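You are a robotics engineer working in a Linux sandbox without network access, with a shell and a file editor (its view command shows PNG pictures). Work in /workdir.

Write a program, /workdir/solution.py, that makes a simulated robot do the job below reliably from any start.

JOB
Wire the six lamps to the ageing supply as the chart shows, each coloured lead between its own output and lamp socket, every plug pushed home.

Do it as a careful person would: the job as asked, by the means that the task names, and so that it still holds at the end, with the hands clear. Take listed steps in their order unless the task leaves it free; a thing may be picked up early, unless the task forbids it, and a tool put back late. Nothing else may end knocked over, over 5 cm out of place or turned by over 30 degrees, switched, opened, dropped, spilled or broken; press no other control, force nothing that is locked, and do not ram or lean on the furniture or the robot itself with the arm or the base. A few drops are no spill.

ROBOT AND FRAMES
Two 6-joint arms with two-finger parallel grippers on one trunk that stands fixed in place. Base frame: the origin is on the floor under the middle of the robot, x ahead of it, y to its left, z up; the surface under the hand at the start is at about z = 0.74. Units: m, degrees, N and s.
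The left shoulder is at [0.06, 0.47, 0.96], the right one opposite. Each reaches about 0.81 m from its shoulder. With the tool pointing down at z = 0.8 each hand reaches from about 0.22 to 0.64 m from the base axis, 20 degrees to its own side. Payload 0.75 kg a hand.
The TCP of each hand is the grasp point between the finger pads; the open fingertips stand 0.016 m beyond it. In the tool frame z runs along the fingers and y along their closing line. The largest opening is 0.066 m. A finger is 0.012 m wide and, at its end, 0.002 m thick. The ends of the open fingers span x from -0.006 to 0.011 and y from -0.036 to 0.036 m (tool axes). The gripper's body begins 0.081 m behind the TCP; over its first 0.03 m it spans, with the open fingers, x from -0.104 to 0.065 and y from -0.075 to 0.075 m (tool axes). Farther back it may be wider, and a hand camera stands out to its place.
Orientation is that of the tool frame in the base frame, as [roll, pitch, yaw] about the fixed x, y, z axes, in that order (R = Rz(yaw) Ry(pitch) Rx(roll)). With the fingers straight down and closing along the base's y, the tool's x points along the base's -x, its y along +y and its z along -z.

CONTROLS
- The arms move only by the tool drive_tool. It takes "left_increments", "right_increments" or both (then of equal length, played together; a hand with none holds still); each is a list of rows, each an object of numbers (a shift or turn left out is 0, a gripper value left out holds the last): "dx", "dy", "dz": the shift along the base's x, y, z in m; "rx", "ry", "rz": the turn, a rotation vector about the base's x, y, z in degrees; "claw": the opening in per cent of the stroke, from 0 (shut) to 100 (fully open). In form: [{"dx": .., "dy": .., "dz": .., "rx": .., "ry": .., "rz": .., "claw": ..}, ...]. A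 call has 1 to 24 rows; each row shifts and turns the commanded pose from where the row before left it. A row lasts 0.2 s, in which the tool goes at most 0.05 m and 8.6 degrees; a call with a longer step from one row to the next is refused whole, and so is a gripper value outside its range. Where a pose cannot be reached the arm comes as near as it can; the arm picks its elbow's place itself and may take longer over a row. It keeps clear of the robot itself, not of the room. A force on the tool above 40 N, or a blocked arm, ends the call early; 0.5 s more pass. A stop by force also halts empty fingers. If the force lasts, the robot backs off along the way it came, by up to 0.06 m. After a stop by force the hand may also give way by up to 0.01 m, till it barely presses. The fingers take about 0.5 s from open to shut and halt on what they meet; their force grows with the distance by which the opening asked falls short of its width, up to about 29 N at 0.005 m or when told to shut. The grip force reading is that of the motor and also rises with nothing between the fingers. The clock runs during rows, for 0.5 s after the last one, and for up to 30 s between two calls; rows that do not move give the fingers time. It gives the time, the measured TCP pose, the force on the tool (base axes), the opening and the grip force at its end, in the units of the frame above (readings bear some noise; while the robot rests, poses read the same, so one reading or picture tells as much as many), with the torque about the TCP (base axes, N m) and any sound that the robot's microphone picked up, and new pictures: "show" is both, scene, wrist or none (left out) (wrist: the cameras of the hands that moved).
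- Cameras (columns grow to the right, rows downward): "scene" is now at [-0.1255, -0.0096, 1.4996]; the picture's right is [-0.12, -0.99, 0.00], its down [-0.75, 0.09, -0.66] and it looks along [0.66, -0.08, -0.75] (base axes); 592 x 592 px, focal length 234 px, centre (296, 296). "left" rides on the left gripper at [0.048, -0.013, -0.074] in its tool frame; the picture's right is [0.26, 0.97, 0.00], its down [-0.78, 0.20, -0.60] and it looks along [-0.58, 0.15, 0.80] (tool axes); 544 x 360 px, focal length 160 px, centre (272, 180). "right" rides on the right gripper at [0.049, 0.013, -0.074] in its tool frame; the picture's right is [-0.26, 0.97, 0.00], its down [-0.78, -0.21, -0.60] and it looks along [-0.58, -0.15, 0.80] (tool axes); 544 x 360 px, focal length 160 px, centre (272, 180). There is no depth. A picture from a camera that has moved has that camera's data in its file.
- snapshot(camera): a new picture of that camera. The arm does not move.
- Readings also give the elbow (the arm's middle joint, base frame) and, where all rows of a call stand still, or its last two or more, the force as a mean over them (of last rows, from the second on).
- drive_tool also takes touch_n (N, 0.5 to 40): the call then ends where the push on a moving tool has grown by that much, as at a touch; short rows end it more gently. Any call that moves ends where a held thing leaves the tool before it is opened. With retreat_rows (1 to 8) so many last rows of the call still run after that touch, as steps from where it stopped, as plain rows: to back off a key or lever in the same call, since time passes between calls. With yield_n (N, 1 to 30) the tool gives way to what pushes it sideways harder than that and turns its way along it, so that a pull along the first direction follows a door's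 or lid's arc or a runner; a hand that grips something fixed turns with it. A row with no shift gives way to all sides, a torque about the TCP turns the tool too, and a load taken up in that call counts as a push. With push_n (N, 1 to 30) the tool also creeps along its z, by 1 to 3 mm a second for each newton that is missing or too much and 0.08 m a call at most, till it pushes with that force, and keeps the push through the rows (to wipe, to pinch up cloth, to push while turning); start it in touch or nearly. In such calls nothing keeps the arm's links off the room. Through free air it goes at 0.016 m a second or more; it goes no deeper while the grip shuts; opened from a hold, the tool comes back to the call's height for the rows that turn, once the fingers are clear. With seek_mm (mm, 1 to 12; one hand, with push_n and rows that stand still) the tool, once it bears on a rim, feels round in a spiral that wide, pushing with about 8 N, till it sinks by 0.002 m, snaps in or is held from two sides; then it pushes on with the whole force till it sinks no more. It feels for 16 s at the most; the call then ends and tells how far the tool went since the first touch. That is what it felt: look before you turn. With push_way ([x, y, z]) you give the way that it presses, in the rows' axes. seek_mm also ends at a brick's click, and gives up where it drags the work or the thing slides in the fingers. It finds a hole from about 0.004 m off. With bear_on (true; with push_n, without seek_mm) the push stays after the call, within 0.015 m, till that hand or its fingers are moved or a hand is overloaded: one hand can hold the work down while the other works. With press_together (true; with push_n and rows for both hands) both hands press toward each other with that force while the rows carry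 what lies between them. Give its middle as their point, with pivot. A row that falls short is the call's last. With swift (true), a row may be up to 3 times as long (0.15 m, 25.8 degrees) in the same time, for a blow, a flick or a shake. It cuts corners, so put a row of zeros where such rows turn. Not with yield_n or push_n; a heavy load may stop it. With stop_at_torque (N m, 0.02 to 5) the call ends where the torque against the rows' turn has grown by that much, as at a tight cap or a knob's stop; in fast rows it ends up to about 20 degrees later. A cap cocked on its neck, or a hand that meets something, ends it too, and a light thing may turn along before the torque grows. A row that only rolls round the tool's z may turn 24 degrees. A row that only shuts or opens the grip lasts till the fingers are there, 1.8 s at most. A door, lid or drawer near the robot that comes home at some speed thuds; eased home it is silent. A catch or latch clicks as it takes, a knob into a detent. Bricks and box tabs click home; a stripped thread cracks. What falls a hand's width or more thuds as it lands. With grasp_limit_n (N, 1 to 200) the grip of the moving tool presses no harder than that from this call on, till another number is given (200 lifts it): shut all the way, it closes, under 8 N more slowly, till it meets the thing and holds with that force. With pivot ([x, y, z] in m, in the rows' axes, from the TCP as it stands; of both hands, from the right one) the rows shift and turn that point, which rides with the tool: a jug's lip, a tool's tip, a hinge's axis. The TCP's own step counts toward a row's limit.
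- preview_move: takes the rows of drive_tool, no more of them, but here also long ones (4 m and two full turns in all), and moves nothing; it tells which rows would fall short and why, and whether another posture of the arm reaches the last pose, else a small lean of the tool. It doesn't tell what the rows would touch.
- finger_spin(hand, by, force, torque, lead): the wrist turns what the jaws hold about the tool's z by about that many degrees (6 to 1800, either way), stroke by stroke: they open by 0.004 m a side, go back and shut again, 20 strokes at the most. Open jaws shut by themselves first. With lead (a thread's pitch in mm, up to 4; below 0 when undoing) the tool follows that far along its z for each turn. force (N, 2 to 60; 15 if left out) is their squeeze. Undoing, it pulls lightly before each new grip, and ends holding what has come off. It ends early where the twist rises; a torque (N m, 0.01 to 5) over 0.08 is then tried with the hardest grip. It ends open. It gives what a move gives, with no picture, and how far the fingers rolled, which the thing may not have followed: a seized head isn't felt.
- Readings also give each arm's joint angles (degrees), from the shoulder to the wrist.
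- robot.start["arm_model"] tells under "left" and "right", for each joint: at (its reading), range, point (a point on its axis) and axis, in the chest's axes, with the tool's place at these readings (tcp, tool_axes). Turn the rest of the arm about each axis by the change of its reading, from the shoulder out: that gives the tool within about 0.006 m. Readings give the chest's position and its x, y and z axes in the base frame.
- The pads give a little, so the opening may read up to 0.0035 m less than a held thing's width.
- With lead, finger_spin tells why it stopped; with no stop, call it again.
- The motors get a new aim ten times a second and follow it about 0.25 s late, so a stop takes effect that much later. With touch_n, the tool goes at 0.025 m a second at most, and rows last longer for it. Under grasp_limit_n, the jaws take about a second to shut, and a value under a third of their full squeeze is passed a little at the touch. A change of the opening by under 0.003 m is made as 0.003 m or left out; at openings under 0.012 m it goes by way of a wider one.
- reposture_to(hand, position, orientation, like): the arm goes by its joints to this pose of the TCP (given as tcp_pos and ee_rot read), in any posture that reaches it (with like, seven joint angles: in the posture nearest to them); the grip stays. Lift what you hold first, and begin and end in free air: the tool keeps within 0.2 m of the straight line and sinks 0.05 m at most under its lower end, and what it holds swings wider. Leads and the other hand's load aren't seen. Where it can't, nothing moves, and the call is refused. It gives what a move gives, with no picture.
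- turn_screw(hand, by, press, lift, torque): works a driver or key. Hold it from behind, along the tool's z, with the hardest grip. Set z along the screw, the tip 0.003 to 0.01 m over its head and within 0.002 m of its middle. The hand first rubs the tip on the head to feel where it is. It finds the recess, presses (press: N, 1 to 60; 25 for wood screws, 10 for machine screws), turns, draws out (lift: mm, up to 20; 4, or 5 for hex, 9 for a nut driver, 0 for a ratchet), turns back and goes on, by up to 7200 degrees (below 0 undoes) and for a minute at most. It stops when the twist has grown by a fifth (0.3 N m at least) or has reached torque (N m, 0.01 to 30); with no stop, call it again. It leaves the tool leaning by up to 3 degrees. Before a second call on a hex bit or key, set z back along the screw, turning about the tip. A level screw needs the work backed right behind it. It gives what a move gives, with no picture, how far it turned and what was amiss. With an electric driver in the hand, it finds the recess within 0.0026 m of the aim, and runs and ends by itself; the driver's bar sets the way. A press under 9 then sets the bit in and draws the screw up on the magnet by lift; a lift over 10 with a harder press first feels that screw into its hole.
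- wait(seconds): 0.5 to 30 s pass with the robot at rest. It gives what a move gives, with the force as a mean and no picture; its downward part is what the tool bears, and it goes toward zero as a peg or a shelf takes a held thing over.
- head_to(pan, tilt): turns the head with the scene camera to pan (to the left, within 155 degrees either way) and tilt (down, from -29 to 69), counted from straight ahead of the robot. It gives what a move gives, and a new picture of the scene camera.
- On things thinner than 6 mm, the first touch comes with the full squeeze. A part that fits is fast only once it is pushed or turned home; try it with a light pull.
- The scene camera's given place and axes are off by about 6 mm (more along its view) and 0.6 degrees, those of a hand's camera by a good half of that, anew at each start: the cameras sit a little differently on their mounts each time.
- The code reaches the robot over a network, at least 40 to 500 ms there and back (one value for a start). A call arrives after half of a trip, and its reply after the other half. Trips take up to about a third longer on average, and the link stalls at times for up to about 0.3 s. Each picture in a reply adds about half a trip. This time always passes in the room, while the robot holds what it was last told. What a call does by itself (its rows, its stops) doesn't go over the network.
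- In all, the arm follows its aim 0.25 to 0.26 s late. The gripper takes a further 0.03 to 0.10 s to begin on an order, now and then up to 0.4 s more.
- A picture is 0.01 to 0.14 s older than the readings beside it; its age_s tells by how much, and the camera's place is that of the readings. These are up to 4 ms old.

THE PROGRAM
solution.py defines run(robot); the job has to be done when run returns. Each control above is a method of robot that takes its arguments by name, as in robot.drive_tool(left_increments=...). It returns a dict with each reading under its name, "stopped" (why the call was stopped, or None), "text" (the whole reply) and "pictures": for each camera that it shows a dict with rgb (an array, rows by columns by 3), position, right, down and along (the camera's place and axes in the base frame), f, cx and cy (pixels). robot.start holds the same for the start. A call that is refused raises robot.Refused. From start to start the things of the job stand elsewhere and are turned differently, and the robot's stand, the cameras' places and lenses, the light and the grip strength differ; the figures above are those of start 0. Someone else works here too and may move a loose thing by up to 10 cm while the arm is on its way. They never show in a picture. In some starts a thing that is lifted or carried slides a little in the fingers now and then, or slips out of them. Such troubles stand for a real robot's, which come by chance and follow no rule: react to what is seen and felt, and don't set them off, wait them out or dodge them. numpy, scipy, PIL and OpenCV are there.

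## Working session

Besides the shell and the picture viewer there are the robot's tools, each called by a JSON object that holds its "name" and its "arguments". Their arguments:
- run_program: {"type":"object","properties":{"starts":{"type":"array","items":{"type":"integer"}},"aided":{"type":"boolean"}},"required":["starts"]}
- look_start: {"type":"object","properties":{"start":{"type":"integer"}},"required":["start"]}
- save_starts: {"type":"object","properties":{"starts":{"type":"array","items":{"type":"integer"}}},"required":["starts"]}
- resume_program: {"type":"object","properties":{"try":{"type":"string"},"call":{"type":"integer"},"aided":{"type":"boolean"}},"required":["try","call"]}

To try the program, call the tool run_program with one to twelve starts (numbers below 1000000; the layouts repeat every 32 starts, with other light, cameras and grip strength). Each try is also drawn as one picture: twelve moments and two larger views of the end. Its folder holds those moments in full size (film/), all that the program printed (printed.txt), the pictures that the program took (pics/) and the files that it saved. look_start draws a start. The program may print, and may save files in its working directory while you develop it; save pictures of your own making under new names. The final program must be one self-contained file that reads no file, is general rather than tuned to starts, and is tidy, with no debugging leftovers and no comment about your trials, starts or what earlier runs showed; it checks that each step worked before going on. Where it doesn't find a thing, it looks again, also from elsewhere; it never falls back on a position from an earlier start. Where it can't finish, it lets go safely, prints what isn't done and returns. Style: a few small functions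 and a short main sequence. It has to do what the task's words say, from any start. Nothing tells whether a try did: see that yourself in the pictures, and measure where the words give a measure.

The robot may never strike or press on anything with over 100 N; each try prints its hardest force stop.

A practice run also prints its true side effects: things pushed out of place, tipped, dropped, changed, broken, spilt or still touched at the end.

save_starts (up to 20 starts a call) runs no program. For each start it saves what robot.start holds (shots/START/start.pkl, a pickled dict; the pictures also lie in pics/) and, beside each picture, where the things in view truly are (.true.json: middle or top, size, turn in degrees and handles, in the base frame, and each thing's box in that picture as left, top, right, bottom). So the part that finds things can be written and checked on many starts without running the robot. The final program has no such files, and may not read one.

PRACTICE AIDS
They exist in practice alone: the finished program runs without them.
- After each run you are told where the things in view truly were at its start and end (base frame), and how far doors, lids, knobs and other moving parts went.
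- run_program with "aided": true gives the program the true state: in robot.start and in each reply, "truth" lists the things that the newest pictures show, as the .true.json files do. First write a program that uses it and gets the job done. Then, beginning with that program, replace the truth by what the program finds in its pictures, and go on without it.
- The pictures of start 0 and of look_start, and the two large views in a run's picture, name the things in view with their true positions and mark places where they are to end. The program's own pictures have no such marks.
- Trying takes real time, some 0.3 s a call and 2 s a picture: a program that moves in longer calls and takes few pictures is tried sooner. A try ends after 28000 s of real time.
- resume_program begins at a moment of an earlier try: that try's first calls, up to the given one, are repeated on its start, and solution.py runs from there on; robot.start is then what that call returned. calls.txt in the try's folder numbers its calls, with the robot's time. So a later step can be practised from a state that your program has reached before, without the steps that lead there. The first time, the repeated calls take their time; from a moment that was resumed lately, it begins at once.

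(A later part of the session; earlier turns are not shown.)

```bash
cd /workdir && ls && wc -l src/*.py && cat build.sh && cat src/10_geom.py src/20_view.py
```

```text
build.sh
dev
exp
pics
runs
shots
solution.py
src
src_v0
start0
   83 src/10_geom.py
  190 src/20_view.py
  113 src/25_plug.py
  298 src/30_arm.py
  457 src/40_job.py
 1141 total
#!/bin/bash
# usage: build.sh [experiment file]  (dev build with logging)
cd /workdir; cat src/*.py $1 dev/hook.py > solution.py; python3 -c "import ast;ast.parse(open('solution.py').read())"
"""Wire six lamps to the ageing supply.

All places are in the station's frame: the origin lies on the bench under the middle of the
supply's front, x points into the supply, y to the left and z up. Lengths are in metres.
"""
import itertools

import cv2
import numpy as np
from scipy.ndimage import gaussian_filter1d
from scipy.spatial.transform import Rotation

MM = 0.001
BENCH_Z = 0.74
OPENING = 24 * MM
CABLE_Z = 2.5 * MM
SOCKET_Z = 38.1 * MM
SOCKET_Y = dict(zip("123456ABCDEF", MM * np.array(
    [125, 75, 25, -25, -75, -125, 414.4, 320.2, 226.1, -226.1, -320.2, -414.4])))


class Trouble(Exception):
    """A step did not work; the caller may look again and retry."""


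# ---------------------------------------------------------------- geometry

def rotation(vector):
    return cv2.Rodrigues(np.array(vector, float))[0]


def rotvec(matrix):
    return Rotation.from_matrix(matrix).as_rotvec()


def frame(place=(0, 0, 0), turn=np.eye(3)):
    pose = np.eye(4)
    pose[:3, :3], pose[:3, 3] = turn, place
    return pose


def turned(axis, degrees):
    return frame(turn=rotation(np.eye(3)["xyz".index(axis)] * np.radians(degrees)))


def apply(pose, points):
    return np.asarray(points) @ pose[:3, :3].T + pose[:3, 3]


def nudged(pose, step):
    """The pose shifted by step[:3] and turned about its own origin by step[3:]."""
    return frame(pose[:3, 3] + step[:3], rotation(step[3:]) @ pose[:3, :3])


def gap(pose, goal):
    """The step that nudges pose onto goal."""
    return np.r_[goal[:3, 3] - pose[:3, 3], rotvec(goal[:3, :3] @ pose[:3, :3].T)]


def shifted(pose, x=0.0, y=0.0, z=0.0):
    return frame((x, y, z)) @ pose


def slopes(function, size):
    """Numerical derivative at zero, with the argument's index last."""
    base = function(np.zeros(size))
    return np.stack([(function(step) - base) / 1e-5 for step in 1e-5 * np.eye(size)], -1)


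def spread(shift, turn):
    """Covariance of a pose from its deviations in mm and degrees."""
    return np.diag(np.r_[np.ones(3) * shift * MM, np.radians(np.ones(3) * turn)] ** 2)


def unit(vectors):
    return vectors / (np.linalg.norm(vectors, axis=-1, keepdims=True) + 1e-12)


def tool_pose(place, heading=0.0, tilt=0.0, lean=0.0):
    """Fingers down, tilted towards the heading and leant about it."""
    return (frame(place) @ turned("z", heading) @ turned("x", lean) @ turned("y", -tilt)
            @ frame(turn=np.diag([-1.0, 1.0, -1.0])))


# ---------------------------------------------------------------- pictures

class View:
    """A picture and the pose of its camera."""

    def __init__(self, picture, pose=None):
        self.rgb = picture["rgb"].astype(np.float32)
        self.focal = picture["f"]
        self.centre = np.array([picture["cx"], picture["cy"]])
        axes = np.array([picture["right"], picture["down"], picture["along"]]).T
        self.stated = frame(picture["position"], Rotation.from_matrix(axes).as_matrix())
        self.pose = self.stated if pose is None else pose
        self.hidden = np.zeros(self.rgb.shape[:2], np.float32)

    def project(self, points, pose=None):
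        pose = self.pose if pose is None else pose
        local = (points - pose[:3, 3]) @ pose[:3, :3]
        return self.centre + self.focal * local[..., :2] / np.maximum(local[..., 2:], 0.005)

    def clear(self, pixels):
        """Which pixels lie in the picture and beside the fingers."""
        return sample(self.hidden, pixels[None], outside=1)[0] < 0.01


def sample(image, pixels, outside=0, how=cv2.INTER_LINEAR):
    maps = np.clip(pixels - 0.5, -100, 2000).astype(np.float32)
    return cv2.remap(image, maps[..., 0], maps[..., 1], how, borderValue=(outside,) * 3)


def edge_normals(view, points, outward):
    """Pixels of edge points and the edges' normals there; outward is (tangent, side)."""
    pixels = view.project(points)
    tangent = unit(view.project(points + 1e-4 * outward[0]) - pixels)
    normal = tangent[:, ::-1] * [-1, 1]
    side = view.project(points + 1e-4 * outward[1]) - pixels
    return pixels, normal * np.sign((normal * side).sum(1))[:, None]


def find_edges(image, pixels, normals, reach, line=False):
    """Search along the normals for a rise in brightness, or for a dark line.

    Returns the pixels found and the strength there, 0 where there is no peak."""
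    steps = np.arange(-reach - 3, reach + 3.01, 0.25)
    path = pixels[:, None] + normals[:, None] * steps[:, None]
    beside = normals[:, None, ::-1] * [-0.8, 0.8]
    profile = sum(sample(image, path + k * beside, how=cv2.INTER_CUBIC) for k in (-1, 0, 1)) / 3
    if line:
        response = 24 * gaussian_filter1d(profile, 3.5, axis=1, order=2)
    else:
        response = 4 * gaussian_filter1d(profile, 2.5, axis=1, order=1)
    left, mid, right = response[:, 11:-13], response[:, 12:-12], response[:, 13:-11]
    steps = steps[12:-12]
    peaks = np.where((mid > left) & (mid >= right), mid, 0)
    best = (peaks * np.exp(-0.5 * (steps / reach) ** 2)).argmax(1)
    at = np.arange(len(pixels)), best
    bend = np.minimum(left[at] - 2 * mid[at] + right[at], -1e-6)
    offset = steps[best] + 0.125 * np.clip((left[at] - right[at]) / bend, -1, 1)
    return pixels + normals * offset[:, None], peaks[at]


def robust_step(misses, slope, offset, covariance, scale, noise=0.5):
    """Least squares on pixel misses with outliers damped and a prior centred on -offset."""
    prior = np.linalg.inv(covariance)
    step = np.zeros(len(prior))
    for _ in range(8):
        weight = 1 / (1 + ((misses + slope @ step) / scale) ** 2) ** 2 / noise ** 2
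        information = slope.T @ (slope * weight[:, None]) + prior
        step = -np.linalg.solve(information, slope.T @ (weight * misses) + prior @ offset)
    return step, np.linalg.inv(information)


# ---------------------------------------------------------------- the station's front

def front_edges():
    """Edge points on the front: place, way towards the brighter side, and whether on a ring."""
    rows = []

    def line(a, b, bright, count, x=0.0):
        for t in (np.arange(count) + 0.5) / count:
            rows.append((x, *(np.array(a) * (1 - t) + np.array(b) * t), 0, *bright, 0))

    def label(y0, y1, z0, z1, inward, count):
        line((y0 + 3, z0), (y1 - 3, z0), (0, inward), count, -0.4)
        line((y0 + 3, z1), (y1 - 3, z1), (0, -inward), count, -0.4)
        line((y0, z0 + 3), (y0, z1 - 3), (inward, 0), 4, -0.4)
        line((y1, z0 + 3), (y1, z1 - 3), (-inward, 0), 4, -0.4)

    for name, y in SOCKET_Y.items():
        for angle in np.arange(20) * np.pi / 10:
            c, s = np.cos(angle), np.sin(angle)
            rows.append((0, y / MM + 9.3 * c, SOCKET_Z / MM + 9.3 * s, 0, c, s, 1))
        if name.isalpha():
            label(y / MM - 13.35, y / MM + 13.35, 53.85, 80.55, 1, 4)
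    label(-29.5, 139.6, 82.95, 95.6, -1, 24)
    label(-129.45, -80.6, 82.6, 95.8, -1, 6)
    line((-158, 1.1), (158, 1.1), (0, 1), 40)
    for side in (1, -1):
        line((185 * side, 0), (456 * side, 0), (0, -1), 32)
        line((461.2 * side, 8), (461.2 * side, 80), (side, 0), 8)
    rows = np.array(rows)
    return rows[:, :3] * MM, rows[:, 3:6], rows[:, 6] > 0


FRONT_POINTS, FRONT_SIDES, FRONT_RINGS = front_edges()


def fit_front(view, covariance, centre, reaches, use=True):
    """Refine view.pose on the front's edges. Returns its covariance, and for each
    edge point whether it should show and whether it was found."""
    tangents = np.cross(FRONT_SIDES, [1, 0, 0])
    for reach in reaches:
        pixels, normals = edge_normals(view, FRONT_POINTS, (tangents, FRONT_SIDES))
        steps, rises = find_edges(view.rgb[..., 0].copy(), pixels, normals, reach)
        lines, depths = find_edges(view.rgb[..., 2].copy(), pixels, normals, reach, line=True)
        found = np.where(FRONT_RINGS[:, None], lines, steps)
        shows = use & view.clear(pixels + 2 * normals) & view.clear(pixels - 2 * normals)
        seen = shows & (np.where(FRONT_RINGS, depths, rises) > 5)

        def misses(step):
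            return ((view.project(FRONT_POINTS, nudged(view.pose, step)) - found) * normals).sum(1)

        step, left = robust_step(misses(np.zeros(6))[seen], slopes(misses, 6)[seen],
                                 gap(centre, view.pose), covariance, reach / 3, noise=1.0)
        view.pose = nudged(view.pose, step)
    return left, shows, seen & (np.abs(misses(np.zeros(6))) < 0.7)


def find_rings(view):
    """Pixels of the socket rings, and whether each lies on a blue rack."""
    y, z = np.meshgrid(np.arange(-0.54, 0.54, MM), np.arange(-0.03, 0.11, MM))
    pixels = view.project(np.stack([0 * y, y, z], -1))
    front = sample(view.rgb, pixels, how=cv2.INTER_CUBIC)
    r = np.hypot(*np.mgrid[-13:14, -13:14]).astype(np.float32)
    score = np.max([cv2.matchTemplate(
        front[..., 2], -np.maximum(np.exp(-(r - size) ** 2 / 4), 1.3 * np.exp(-r ** 2 / 11.5)),
        cv2.TM_CCOEFF_NORMED) for size in (8.3, 9.3, 10.4)], 0)
    peaks = tuple(np.argwhere((score > 0.55) & (score == cv2.dilate(score, np.ones((21, 21))))).T + 13)
    colour = cv2.blur(front, (21, 21))[peaks]
    return pixels[peaks], colour[:, 2] > 1.35 * colour[:, 0]


def match_rings(view, covariance):
    """Set view.pose roughly by the pairing of rings with sockets that explains most of them."""
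    rings, blue = find_rings(view)
    sockets = np.array([(0, y, SOCKET_Z) for y in SOCKET_Y.values()])
    pixels = view.project(sockets)
    slope = slopes(lambda step: view.project(sockets, nudged(view.pose, step)), 6)
    prior = np.linalg.inv(covariance)
    pairs = [(i, k) for i in range(len(rings)) for k in range(12)
             if blue[i] == (k > 5) and np.linalg.norm(rings[i] - pixels[k]) < 80]
    best = (0, np.zeros(6))
    for chosen in itertools.combinations(pairs, 2):
        if chosen[0][0] == chosen[1][0] or chosen[0][1] == chosen[1][1]:
            continue
        for within in (12, 6, 4):
            a = np.vstack([slope[k] for _, k in chosen])
            b = np.concatenate([rings[i] - pixels[k] for i, k in chosen])
            step = np.linalg.solve(a.T @ a + prior, a.T @ b)
            moved = pixels + slope @ step
            chosen = [(i, k) for i, k in pairs if np.linalg.norm(rings[i] - moved[k]) < within] or chosen
        best = max(best, (len(chosen) - 0.1 * step @ prior @ step, step), key=lambda b: b[0])
    view.pose = nudged(view.pose, best[1])


def locate_station(view):
    """The station's pose in the base frame, or None; sets the scene view's pose in its frame."""
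    red, _, blue = np.moveaxis(cv2.GaussianBlur(view.rgb, (0, 0), 0.8), -1, 0)
    blueness = np.clip((blue - red) / (blue + red + 10) * 5 - 0.5, 0, 1)
    rack = np.linspace(0.19, 0.45, 12)
    probes = [(0, side * y, z, weight) for side in (1, -1) for y, z, weight in
              [(y, 0.01, 1) for y in rack] + [(y, -0.012, -1) for y in rack] +
              [(y, z, w) for y, w in ((0.155, -1), (0.19, 1), (0.45, 1), (0.475, -1)) for z in (0.02, 0.04, 0.06)]]
    probes = np.array(probes)
    x, y = (a.ravel() for a in np.meshgrid(np.arange(0.4, 0.72, 0.005), np.arange(-0.25, 0.25, 0.005)))
    places = np.c_[x, y, 0 * x + BENCH_Z]
    options = []
    for yaw in np.arange(-12, 12.1, 1.0):
        points = places[:, None] + apply(turned("z", yaw), probes[:, :3])
        score = sample(blueness, view.project(points, view.stated)) @ probes[:, 3]
        options.append((score.max() - 0.05 * abs(yaw), tuple(places[score.argmax()]), yaw))
    score, place, yaw = max(options)
    if score < 15:
        return None
    station = frame(place) @ turned("z", yaw)
    view.pose = np.linalg.inv(station) @ view.stated
    fit_front(view, spread(np.array([15, 15, 5]), np.array([0.6, 0.6, 1.5])), view.pose,
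              (2, 2, 1.5, 1.5, 1), ~FRONT_RINGS)
    return station
```

```bash
cd /workdir && cat src/25_plug.py src/30_arm.py
```

```text
# ---------------------------------------------------------------- plugs

HUES = {"red": 0, "orange": 23.5, "yellow": 48, "green": 136, "blue": -147, "white": None}
PIN = 10 * MM
LYING_Z = 6.5 * MM
PLUG_PARTS = [  # body and cone; the pin starts at the origin and runs along x
    MM * np.array([(x, u * a, v * b) for x, half, cut in ((0, 4.65, 1.2), (-1.75, 6.4, 2), (-25.4, 6.4, 2), (-27.2, 4.65, 1.2))
                   for u in (1, -1) for v in (1, -1) for a, b in ((half, half - cut), (half - cut, half))]),
    MM * np.array([(x, r * np.cos(a), r * np.sin(a)) for x, r in ((-27.2, 4.9), (-37.1, 3))
                   for a in (np.arange(8) + 0.5) * np.pi / 4])]
PLUG_PROBES = np.array(  # along the plug, across the line of sight (mm), weight
    [(x, y, 1 / 9) for x in (-5, -13, -21) for y in (-3.5, 0, 3.5)] + [(x, 0, 0.1) for x in (-32, -41, -48)] +
    [(x, y, -1 / 10) for x in (-5, -13, -21) for y in (-12, 12)] + [(-43, y, -0.15) for y in (-8, 8)] +
    [(x, y, -0.15) for x, y in ((11, -4), (11, 4), (16, 0), (21, 0))])


def colourness(view, colour, strict=False):
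    """How strongly each pixel has a lead's colour: about 1 on a plug and 0 on the bench."""
    x, y = np.meshgrid(np.arange(-0.26, 0, 0.005), np.arange(-0.55, 0.55, 0.005))
    bench = sample(view.rgb, view.project(np.stack([x, y, 0 * x], -1))).reshape(-1, 3)
    bench = bench[bench.min(1) > 60]
    rgb = view.rgb / (np.median(bench, 0) if len(bench) > 20 else 130)
    red, green, blue = np.moveaxis(rgb, -1, 0)
    chroma = red - (green + blue) / 2 + 0.866j * (green - blue)
    if HUES[colour] is None:
        amount = (rgb.mean(-1) - 1.05) / 0.6 - np.abs(chroma)
    else:
        chroma = chroma * np.exp(-1j * np.radians(HUES[colour])) / (0.7 if colour == "green" else 1)
        width = np.radians(13 if 0 <= HUES[colour] < 60 else 30)
        amount = chroma.real * (np.exp(-(np.angle(chroma) / width) ** 4) if strict else 1)
    return (np.clip(amount, 0, 1) if strict else amount).astype(np.float32)


def lying(x, y, heading):
    return frame((x, y, LYING_Z)) @ turned("z", heading)


def heading_of(plug):
    return np.degrees(np.arctan2(plug[1, 0], plug[0, 0]))


def middle_of(plug):
    return apply(plug, (-13 * MM, 0, 0))


def search_plugs(view, colour, count=4):
    """Likely poses of plugs that lie on the bench, each with a score, the best first."""
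    amount = colourness(view, colour, strict=True) * (1 - view.hidden)
    x, y = np.meshgrid(np.arange(-0.31, -0.004, 2 * MM), np.arange(-0.62, 0.62, 2 * MM))
    places = np.stack([x, y, 0 * x + LYING_Z], -1)
    thick = cv2.blur(sample(amount, view.project(places)), (5, 5))
    places = places[thick > max(0.3, np.sort(thick.ravel())[-3000])]
    if not len(places):
        return []
    scores, headings = [], np.arange(-180, 180, 7.5)
    for heading in headings:
        axis = turned("z", heading)[:3, 0]
        across = unit(np.cross(places - view.pose[:3, 3], axis))
        probes = places[:, None] + MM * ((PLUG_PROBES[:, :1] + 13) * axis + PLUG_PROBES[:, 1:2] * across[:, None])
        scores.append(sample(amount, view.project(probes)) @ PLUG_PROBES[:, 2])
    best, headings = np.max(scores, 0), headings[np.argmax(scores, 0)]
    found = []
    while len(found) < count and best.max() > 0.3:
        k = best.argmax()
        plug = lying(*places[k, :2], headings[k]) @ frame((13 * MM, 0, 0))
        found.append((best[k], plug))
        along, beside, _ = apply(np.linalg.inv(plug), places).T
        best[(np.abs(along + 20 * MM) < 30 * MM) & (np.abs(beside) < 11 * MM)] = 0
    return found


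def plug_outline(view, plug):
    """Points on a plug's outline, in its own frame, and the inward normals in the picture."""
    corners = [view.project(apply(plug, part)).astype(np.float32) for part in PLUG_PARTS]
    hulls = [cv2.convexHull(pixels, returnPoints=False)[:, 0] for pixels in corners]
    points, normals = [np.zeros((0, 3))], [np.zeros((0, 2))]
    for k, (part, pixels, hull) in enumerate(zip(PLUG_PARTS, corners, hulls)):
        other = corners[1 - k][hulls[1 - k]]
        for a, b in zip(hull, np.roll(hull, -1)):
            edge = pixels[b] - pixels[a]
            normal = unit(edge[::-1] * [1, -1])
            count = min(round(np.linalg.norm(edge) / 1.5), 40)
            for t in (np.arange(count) + 0.5) / max(count, 1):
                if cv2.pointPolygonTest(other, (pixels[a] + t * edge).tolist(), True) < -1.5:
                    points.append([part[a] + t * (part[b] - part[a])])
                    normals.append([normal * np.sign(normal @ (pixels.mean(0) - pixels[a]))])
    return np.vstack(points), np.vstack(normals)


def fit_plug(view, colour, plug, covariance, reaches=(4, 3, 2, 1.5)):
    """Refine a plug's pose on its outline; the covariance is in the plug's own axes.

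    Returns the pose and the share of the visible outline that was found."""
    amount, start = 100 * colourness(view, colour), plug
    for reach in reaches:
        points, normals = plug_outline(view, plug)
        pixels = view.project(apply(plug, points))
        shows = view.clear(pixels - 2 * normals) & view.clear(pixels) if len(points) else np.zeros(0, bool)
        if shows.sum() < 15:
            return plug, 0.0
        found, rises = find_edges(amount, pixels, normals, reach)
        seen = shows & (rises > 8)

        def misses(step):
            return ((view.project(apply(plug @ nudged(np.eye(4), step), points)) - found) * normals).sum(1)

        step, _ = robust_step(misses(np.zeros(6))[seen], slopes(misses, 6)[seen],
                              gap(np.eye(4), np.linalg.inv(start) @ plug), covariance, reach / 2.5)
        plug = plug @ nudged(np.eye(4), step)
    share = (seen & (np.abs(misses(np.zeros(6))) < 0.8)).sum() / shows.sum()
    note("fit", dict(colour=colour, pose=view.pose, plug=plug, start=start, share=share, ))  #DEV
    return plug, share

# ---------------------------------------------------------------- fingers

FINGER_EDGES = MM * np.array([[(6.8, 0.2, 17.2), (-1.7, 0.0, 16.9)], [(-1.7, 0.0, 16.9), (-13.1, 3.3, -14.1)],
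                              [(7.8, 2.1, 17.5), (14.0, 16.0, -13.7)]])
FINGER_HULLS = [MM * np.array(hull) for hull in (
    [(6.8, 0, 17.2), (-1.7, 0, 17), (7.8, 2.1, 17.5), (-28, 6.8, -34.5), (-29, 8, -58), (14, 5, -14),
     (12.5, 16, -14), (20, 6.5, -44), (15, 30, -37.5)],
    [(12.5, 6.5, -19), (15.5, 5, -24), (22, 6, -36.5), (11, 18, -18), (14, 20, -24), (21, 24, -36), (25, 31, -44)],
    [(24, 10, -42), (24, 28.5, -50), (19, 22.5, -83.5), (24.5, 20.5, -70.5), (-14.5, 7, -70), (-21, 8, -56.5)])]


def on_finger(points, side, opening):
    return points * [1, side, 1] + [0, side * opening / 2, 0]


def finger_mask(view, mount, opening, sides=(1, -1)):
    mask = np.zeros(view.rgb.shape[:2], np.uint8)
    for side, hull in itertools.product(sides, FINGER_HULLS):
        pixels = view.project(on_finger(hull, side, opening), mount) - 0.5
        cv2.fillConvexPoly(mask, cv2.convexHull(np.round(pixels * 8).astype(np.int32)), 1, shift=3)
    return mask.astype(np.float32)


def fit_mount(view, opening):
    """Shift view.pose, the camera's pose on the tool, till the fingertips lie where they show."""
    rows = []
    for side, (edge, count) in itertools.product((1, -1), zip(FINGER_EDGES, (4, 10, 10))):
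        a, b = on_finger(edge, side, opening)
        for t in np.linspace(0.25, 0.75 if count < 10 else 1, count):
            point = a + t * (b - a)
            rows.append((point, unit(b - a), unit(point - on_finger(np.array([4, 2, 0]) * MM, side, opening))))
    points, *outward = np.moveaxis(np.array(rows), 1, 0)
    grey = view.rgb.max(-1)
    soft = np.minimum(cv2.GaussianBlur(grey, (0, 0), 1), 110)
    pixels, normals = edge_normals(view, points, outward)
    span = np.arange(-14, 14.1) * MM
    shifts = np.stack(np.meshgrid(span, span, span[::2]), -1).reshape(-1, 3) @ view.pose[:3, :3].T
    moved = view.project(points - shifts[:, None])
    contrast = sample(soft, moved + 1.5 * normals) - sample(soft, moved - 1.5 * normals)
    view.pose = shifted(view.pose, *shifts[contrast.sum(1).argmax()])
    for reach in (3, 2, 1.5):
        pixels, normals = edge_normals(view, points, outward)
        found, rises = find_edges(grey, pixels, normals, reach)

        def misses(step):
            return ((view.project(points - step) - found) * normals).sum(1)[rises > 8]

        step, _ = robust_step(misses(np.zeros(3)), slopes(misses, 3), np.zeros(3), np.eye(3) * 1e-4, reach / 3)
        view.pose = shifted(view.pose, *step)
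    return (np.abs(misses(step * 0)) < 0.8).sum() > 0.7 * len(points)


# ---------------------------------------------------------------- room to move

def skeleton(sections):
    """Points along the edges of a solid given by its sections (z, x0, x1, y0, y1) in mm."""
    corners = np.array([[(x0, y0, z), (x1, y0, z), (x1, y1, z), (x0, y1, z)] for z, x0, x1, y0, y1 in sections])
    t = np.linspace(0, 1, 6)[:, None, None, None]
    along = corners[:-1] * t + corners[1:] * (1 - t)
    around = corners * t + np.roll(corners, 1, 1) * (1 - t)
    return MM * np.vstack([along.reshape(-1, 3), around.reshape(-1, 3)])


FINGER = skeleton([(17.3, -2, 7.8, 0, 2), (-14, -15, 14, 3, 16), (-44, -29, 25, 6, 31), (-81, -21, 25, 7, 25)])
HAND = np.vstack([skeleton([(z, *spans) for z in heights]) for heights, spans in (
    ((-81, -111), (-30, 30, -75, 75)), ((-81, -125), (-104, -30, -22, 22)),
    ((-70, -105), (35, 65, -30, 30)), ((-111, -230), (-35, 35, -45, 45)))])
FIXTURES = MM * np.array(  # supply, racks, lamps and what stands behind them
    [[(0, -165, 0), (200, 165, 105)], [(0, -461, 0), (200, 461, 88)], [(9, 180, 0), (200, 461, 134)],
     [(9, -461, 0), (200, -180, 134)], [(110, -900, 0), (400, 900, 400)]])


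def fingers_at(opening):
    return np.vstack([on_finger(FINGER, side, opening) for side in (1, -1)])


def clearance(tool, opening, plugged=()):
    """The gripper's distance from the fixtures and the plugged plugs, and its body's from the bench."""
    plugs = [[(-0.045, SOCKET_Y[name] - 0.007, 0.03), (0, SOCKET_Y[name] + 0.007, 0.045)] for name in plugged]
    boxes = np.concatenate([FIXTURES, np.reshape(plugs, (-1, 2, 3))])
    points = apply(tool, np.vstack([HAND, fingers_at(opening)]))
    outside = np.maximum(np.maximum(boxes[:, :1] - points, points - boxes[:, 1:]), 0)
    return min(np.linalg.norm(outside, axis=-1).min(), points[:len(HAND), 2].min() - 0.012)


# ---------------------------------------------------------------- arms

JOINTS = [0, 1, 3, 4, 5, 6]
ROW_KEYS = ("dx", "dy", "dz", "rx", "ry", "rz")
FULL_OPENING = 66 * MM
STIFFNESS = np.array([60, 290, 250, 35, 110, 30])  # N m per radian


def rows_for(step, stride=0.045):
    step = np.r_[step[:3], np.degrees(step[3:])]
    count = int(max(np.linalg.norm(step[:3]) / stride, np.linalg.norm(step[3:]) / 8)) + 1
    return [dict(zip(ROW_KEYS, (step / count).tolist()))] * count


class Arm:
    """One arm: its kinematics, a running calibration against the station, and its moves.

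    The calibration is a Kalman filter over the joints' zero errors (6), the base's pose (6),
    the camera's turn on its mount (3) and a local rest error (6) that fades as the hand travels.
    """
    REST_ERROR = spread(0.7, 0.15)

    def __init__(self, robot, name, reply):
        self.robot, self.name = robot, name
        self.side = 1 if name == "left" else -1
        model, chest = robot.start["arm_model"][name], np.array(robot.start["chest position"])
        self.zero = np.radians(np.array(model["at"])[JOINTS])
        self.limits = np.radians(np.array(model["range"])[JOINTS]).T
        self.pivots = np.array(model["point"])[JOINTS] + chest
        self.axes = unit(np.array(model["axis"])[JOINTS])
        self.tcp = frame(model["tcp"] + chest, Rotation.from_matrix(np.array(model["tool_axes"]).T).as_matrix())
        self.base = frame((0, 0, -BENCH_Z))
        self.errors = np.zeros(21)
        self.doubt = np.diag(np.r_[np.radians([1, 1, 1, 2.5, 2.5, 2.5]) ** 2, np.diag(spread(
            np.array([15, 15, 3]), np.array([0.2, 0.2, 0.7]))), np.radians([0.35] * 3) ** 2, np.diag(self.REST_ERROR)])
        self.friction = np.radians([0.11, 0.62, 0.34, 0.26, 0.28, 0.25])
        self.lag = np.zeros(6)
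        self.read(reply)
        self.mount = np.linalg.inv(self.chain(self.q)[0]) @ View(robot.start["pictures"][name]).stated
        self.fixed_at = self.pose

    def chain(self, q):
        """The tool's pose in the base frame at these joint angles, and its Jacobian."""
        pose, pivots, axes = np.eye(4), [], []
        for pivot, axis, angle in zip(self.pivots, self.axes, q - self.zero):
            pivots.append(apply(pose, pivot))
            axes.append(pose[:3, :3] @ axis)
            turn = rotation(axis * angle)
            pose = pose @ frame(pivot - turn @ pivot, turn)
        pose = pose @ self.tcp
        return pose, np.c_[np.cross(axes, pose[:3, 3] - np.array(pivots)), axes].T

    def solve(self, goal, q):
        """Joint angles near q that put the chain at goal, and by how much they miss."""
        for _ in range(40):
            pose, jacobian = self.chain(q)
            miss = gap(pose, goal)
            if np.abs(miss).max() < 1e-5:
                break
            step = np.linalg.solve(jacobian.T @ jacobian + 1e-5 * np.eye(6), jacobian.T @ miss)
            q = np.clip(q + step * min(1, 0.4 / np.abs(step).max()), *self.limits)
        return q, np.abs(miss).max()

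    def true_pose(self, q, errors=None):
        errors = self.errors if errors is None else errors
        return nudged(nudged(self.base, errors[6:12]) @ self.chain(q + errors[:6])[0], errors[15:])

    def joints_for(self, goal, near):
        base = nudged(self.base, self.errors[6:12])
        q, miss = self.solve(np.linalg.inv(base) @ nudged(goal, -self.errors[15:]), near + self.errors[:6])
        return q - self.errors[:6], miss

    def reach(self, goal):
        """Joint angles that put the tool at goal with some range to spare, or None."""
        local = np.linalg.inv(nudged(self.base, self.errors[6:12])) @ goal
        wrist = apply(local, (0, 0, -0.2)) - self.pivots[1]
        if not 0.2 < np.linalg.norm(wrist) < 0.585:
            return None
        waist = -self.side * np.arctan2(wrist[1], wrist[0])
        roll = np.angle(np.exp(1j * (waist + self.side * np.arctan2(-local[0, 1], local[1, 1]))))
        q, miss = self.joints_for(goal, np.array([waist, 0.1, 1.5, 0, 1.4, roll]))
        spare = min((q - self.limits[0]).min(), (self.limits[1] - q).min())
        return q if miss < 1e-4 and spare > 0.1 and q[4] > 0.3 and abs(q[3]) < 1.6 else None

    @property
    def pose(self):
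        return self.true_pose(self.q)

    def camera(self, errors=None):
        errors = self.errors if errors is None else errors
        return self.true_pose(self.q, errors) @ self.mount @ frame(turn=rotation(errors[12:15]))

    def read(self, reply):
        self.reply = reply
        turn = Rotation.from_euler("xyz", reply[self.name + "_ee_rot"], degrees=True).as_matrix()
        q = np.radians(np.array(reply[self.name + "_joint angles"])[JOINTS])
        pose, jacobian = self.chain(q)
        weights = np.array([1e4] * 3 + [1e3] * 3)
        a = jacobian * weights[:, None]
        miss = gap(pose, frame(reply[self.name + "_tcp_pos"], turn)) * weights
        self.q = q + np.linalg.solve(a.T @ a + 1e6 * np.eye(6), a.T @ miss)
        self.opening = reply[self.name + "_grip_width"]
        self.force = np.array(reply[self.name + "_contact_force"])

    def drive(self, rows):
        self.read(self.robot.drive_tool(**{self.name + "_increments": rows}))
        if self.reply["stopped"]:
            self.lag = np.zeros(6)
            raise Trouble(self.reply["stopped"])

    def path(self, start, goal, stride=0.03):
        """Joint angles from start to goal; the hand goes straight and turns as the joints would."""
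        a, b = self.true_pose(start)[:3, 3], self.true_pose(goal)[:3, 3]
        count = int(max(np.linalg.norm(b - a) / stride, np.degrees(np.abs(goal - start).max()) / 7)) + 1
        qs = []
        for t in np.arange(1, count) / count:
            q = start + t * (goal - start)
            straight, miss = self.joints_for(frame(a + t * (b - a), self.true_pose(q)[:3, :3]), q)
            qs.append(straight if miss < 1e-3 else q)
        return qs + [goal]

    def follow(self, qs):
        """Drive through joint angles, leading each joint by the lag that its friction causes."""
        start, lag, rows = self.q, self.lag, []
        aim = self.chain(start + lag)[0]
        for before, q in zip(qs, qs[1:]):
            lag = np.where(np.abs(q - before) > 1e-4, np.sign(q - before) * self.friction, lag)
            step = gap(aim, self.chain(q + lag)[0])
            aim = nudged(aim, step)
            rows += rows_for(step)
        for k in range(0, len(rows), 24):
            self.drive(rows[k:k + 24])
        note("follow", (self.name, start, self.lag, qs[-1], lag, self.q, len(rows)))  #DEV
        stuck = (np.abs(self.q - start) < np.radians(0.06)) & (np.abs(qs[-1] - start) < np.radians(1.5))
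        self.lag = np.clip(np.where(stuck, lag + qs[-1] - self.q, lag), -self.friction, self.friction)

    def move(self, *goals, stride=0.03):
        """Go straight through nearby poses."""
        qs = [self.q]
        for goal in goals:
            qs += self.path(qs[-1], self.joints_for(goal, qs[-1])[0], stride)
        self.follow(qs)

    def travel(self, goal, plugged=()):
        """Go to a pose, giving the fixtures as wide a berth as it takes."""
        end = self.reach(goal)
        if end is None:
            raise Trouble(f"the {self.name} arm does not reach there")
        need = min(0.012, 0.7 * min(clearance(pose, self.opening, plugged) for pose in (self.pose, goal)))
        for back in (0, 0.03, 0.06, 0.1, 0.14):
            stops = [self.joints_for(shifted(self.true_pose(q), -back, 0, 0.6 * back), q)[0] for q in (self.q, end)]
            qs = [self.q]
            for stop in (stops if back else []) + [end]:
                qs += self.path(qs[-1], stop)
            if min(clearance(self.true_pose(q), self.opening, plugged) for q in qs) >= need:
                return self.follow(qs)
        raise Trouble(f"there is no free way for the {self.name} arm")

    def settle(self, goal, within, tries=4):
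        """Creep onto a nearby pose; returns the way that is left."""
        for _ in range(tries):
            miss = gap(self.pose, goal)
            if np.linalg.norm(miss[:3]) < within and np.linalg.norm(miss[3:]) < np.radians(1.5):
                break
            step = self.joints_for(goal, self.q)[0] - self.q
            self.follow([self.q, self.q + step * (np.abs(step) > np.radians([0.03, 0.03, 0.05, 0.1, 0.1, 0.2]))])
            say('settle', gap(self.pose, goal) * np.r_[1000, 1000, 1000, 57.3, 57.3, 57.3])  #DEV
        return gap(self.pose, goal)[:3]

    def press(self, goal, force, point):
        """Aim at goal and so far beyond it that the soft joints push point along x with force."""
        q = self.joints_for(goal, self.q)[0]
        way = np.sign(self.joints_for(shifted(goal, 0.01), q)[0] - q) * bool(force)
        lever = np.cross(point - goal[:3, 3], [1, 0, 0])
        load = np.kron(np.eye(2), self.base[:3, :3].T) @ np.r_[1, 0, 0, lever] * force
        aim = q + way * self.friction + self.chain(q)[1].T @ load / STIFFNESS
        rows = rows_for(gap(self.chain(self.q + self.lag)[0], self.chain(aim)[0]), 0.015)
        self.drive(rows + [{}])
        self.lag = aim - self.q

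    def grip(self, opening):
        self.drive([{"claw": 100 * opening / FULL_OPENING}, {}])

    def look(self):
        view = View(self.robot.snapshot(camera=self.name)["pictures"][self.name], self.camera())
        view.hidden = finger_mask(view, np.linalg.inv(self.pose) @ view.pose, self.opening)
        return view

    def calibrate(self, view):
        """Correct the calibration by the station's front in this picture; tells if it was seen."""
        travel = gap(self.fixed_at, self.pose)
        keep = np.exp(-np.linalg.norm(travel[:3]) / 0.15 - np.linalg.norm(travel[3:]) / 0.7)
        fade = np.r_[np.ones(15), np.full(6, keep)]
        self.errors, self.doubt = self.errors * fade, self.doubt * np.outer(fade, fade)
        self.doubt[15:, 15:] += (1 - keep ** 2) * self.REST_ERROR + spread(0.1, 0.02)
        self.fixed_at = self.pose
        view.pose = expected = self.camera()
        slope = slopes(lambda step: gap(expected, self.camera(self.errors + step)), 21)
        doubt = slope @ self.doubt @ slope.T
        lost = np.trace(doubt[:3, :3]) > (7 * MM) ** 2
        if lost:
            match_rings(view, doubt)
        left, shows, found = fit_front(view, doubt, expected, (5, 4, 3, 2, 1.5) if lost else (4, 3, 2, 1.5))
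        good = found.sum() >= max(150 if lost else 25, 0.45 * shows.sum())
        note("calibrate", self, view, expected, shows, found, good)  #DEV
        if good:
            gain = self.doubt @ slope.T @ np.linalg.inv(doubt)
            self.errors = self.errors + gain @ gap(expected, view.pose)
            self.doubt = self.doubt - gain @ (doubt - left) @ gain.T
        view.pose = self.camera()
        return good
```

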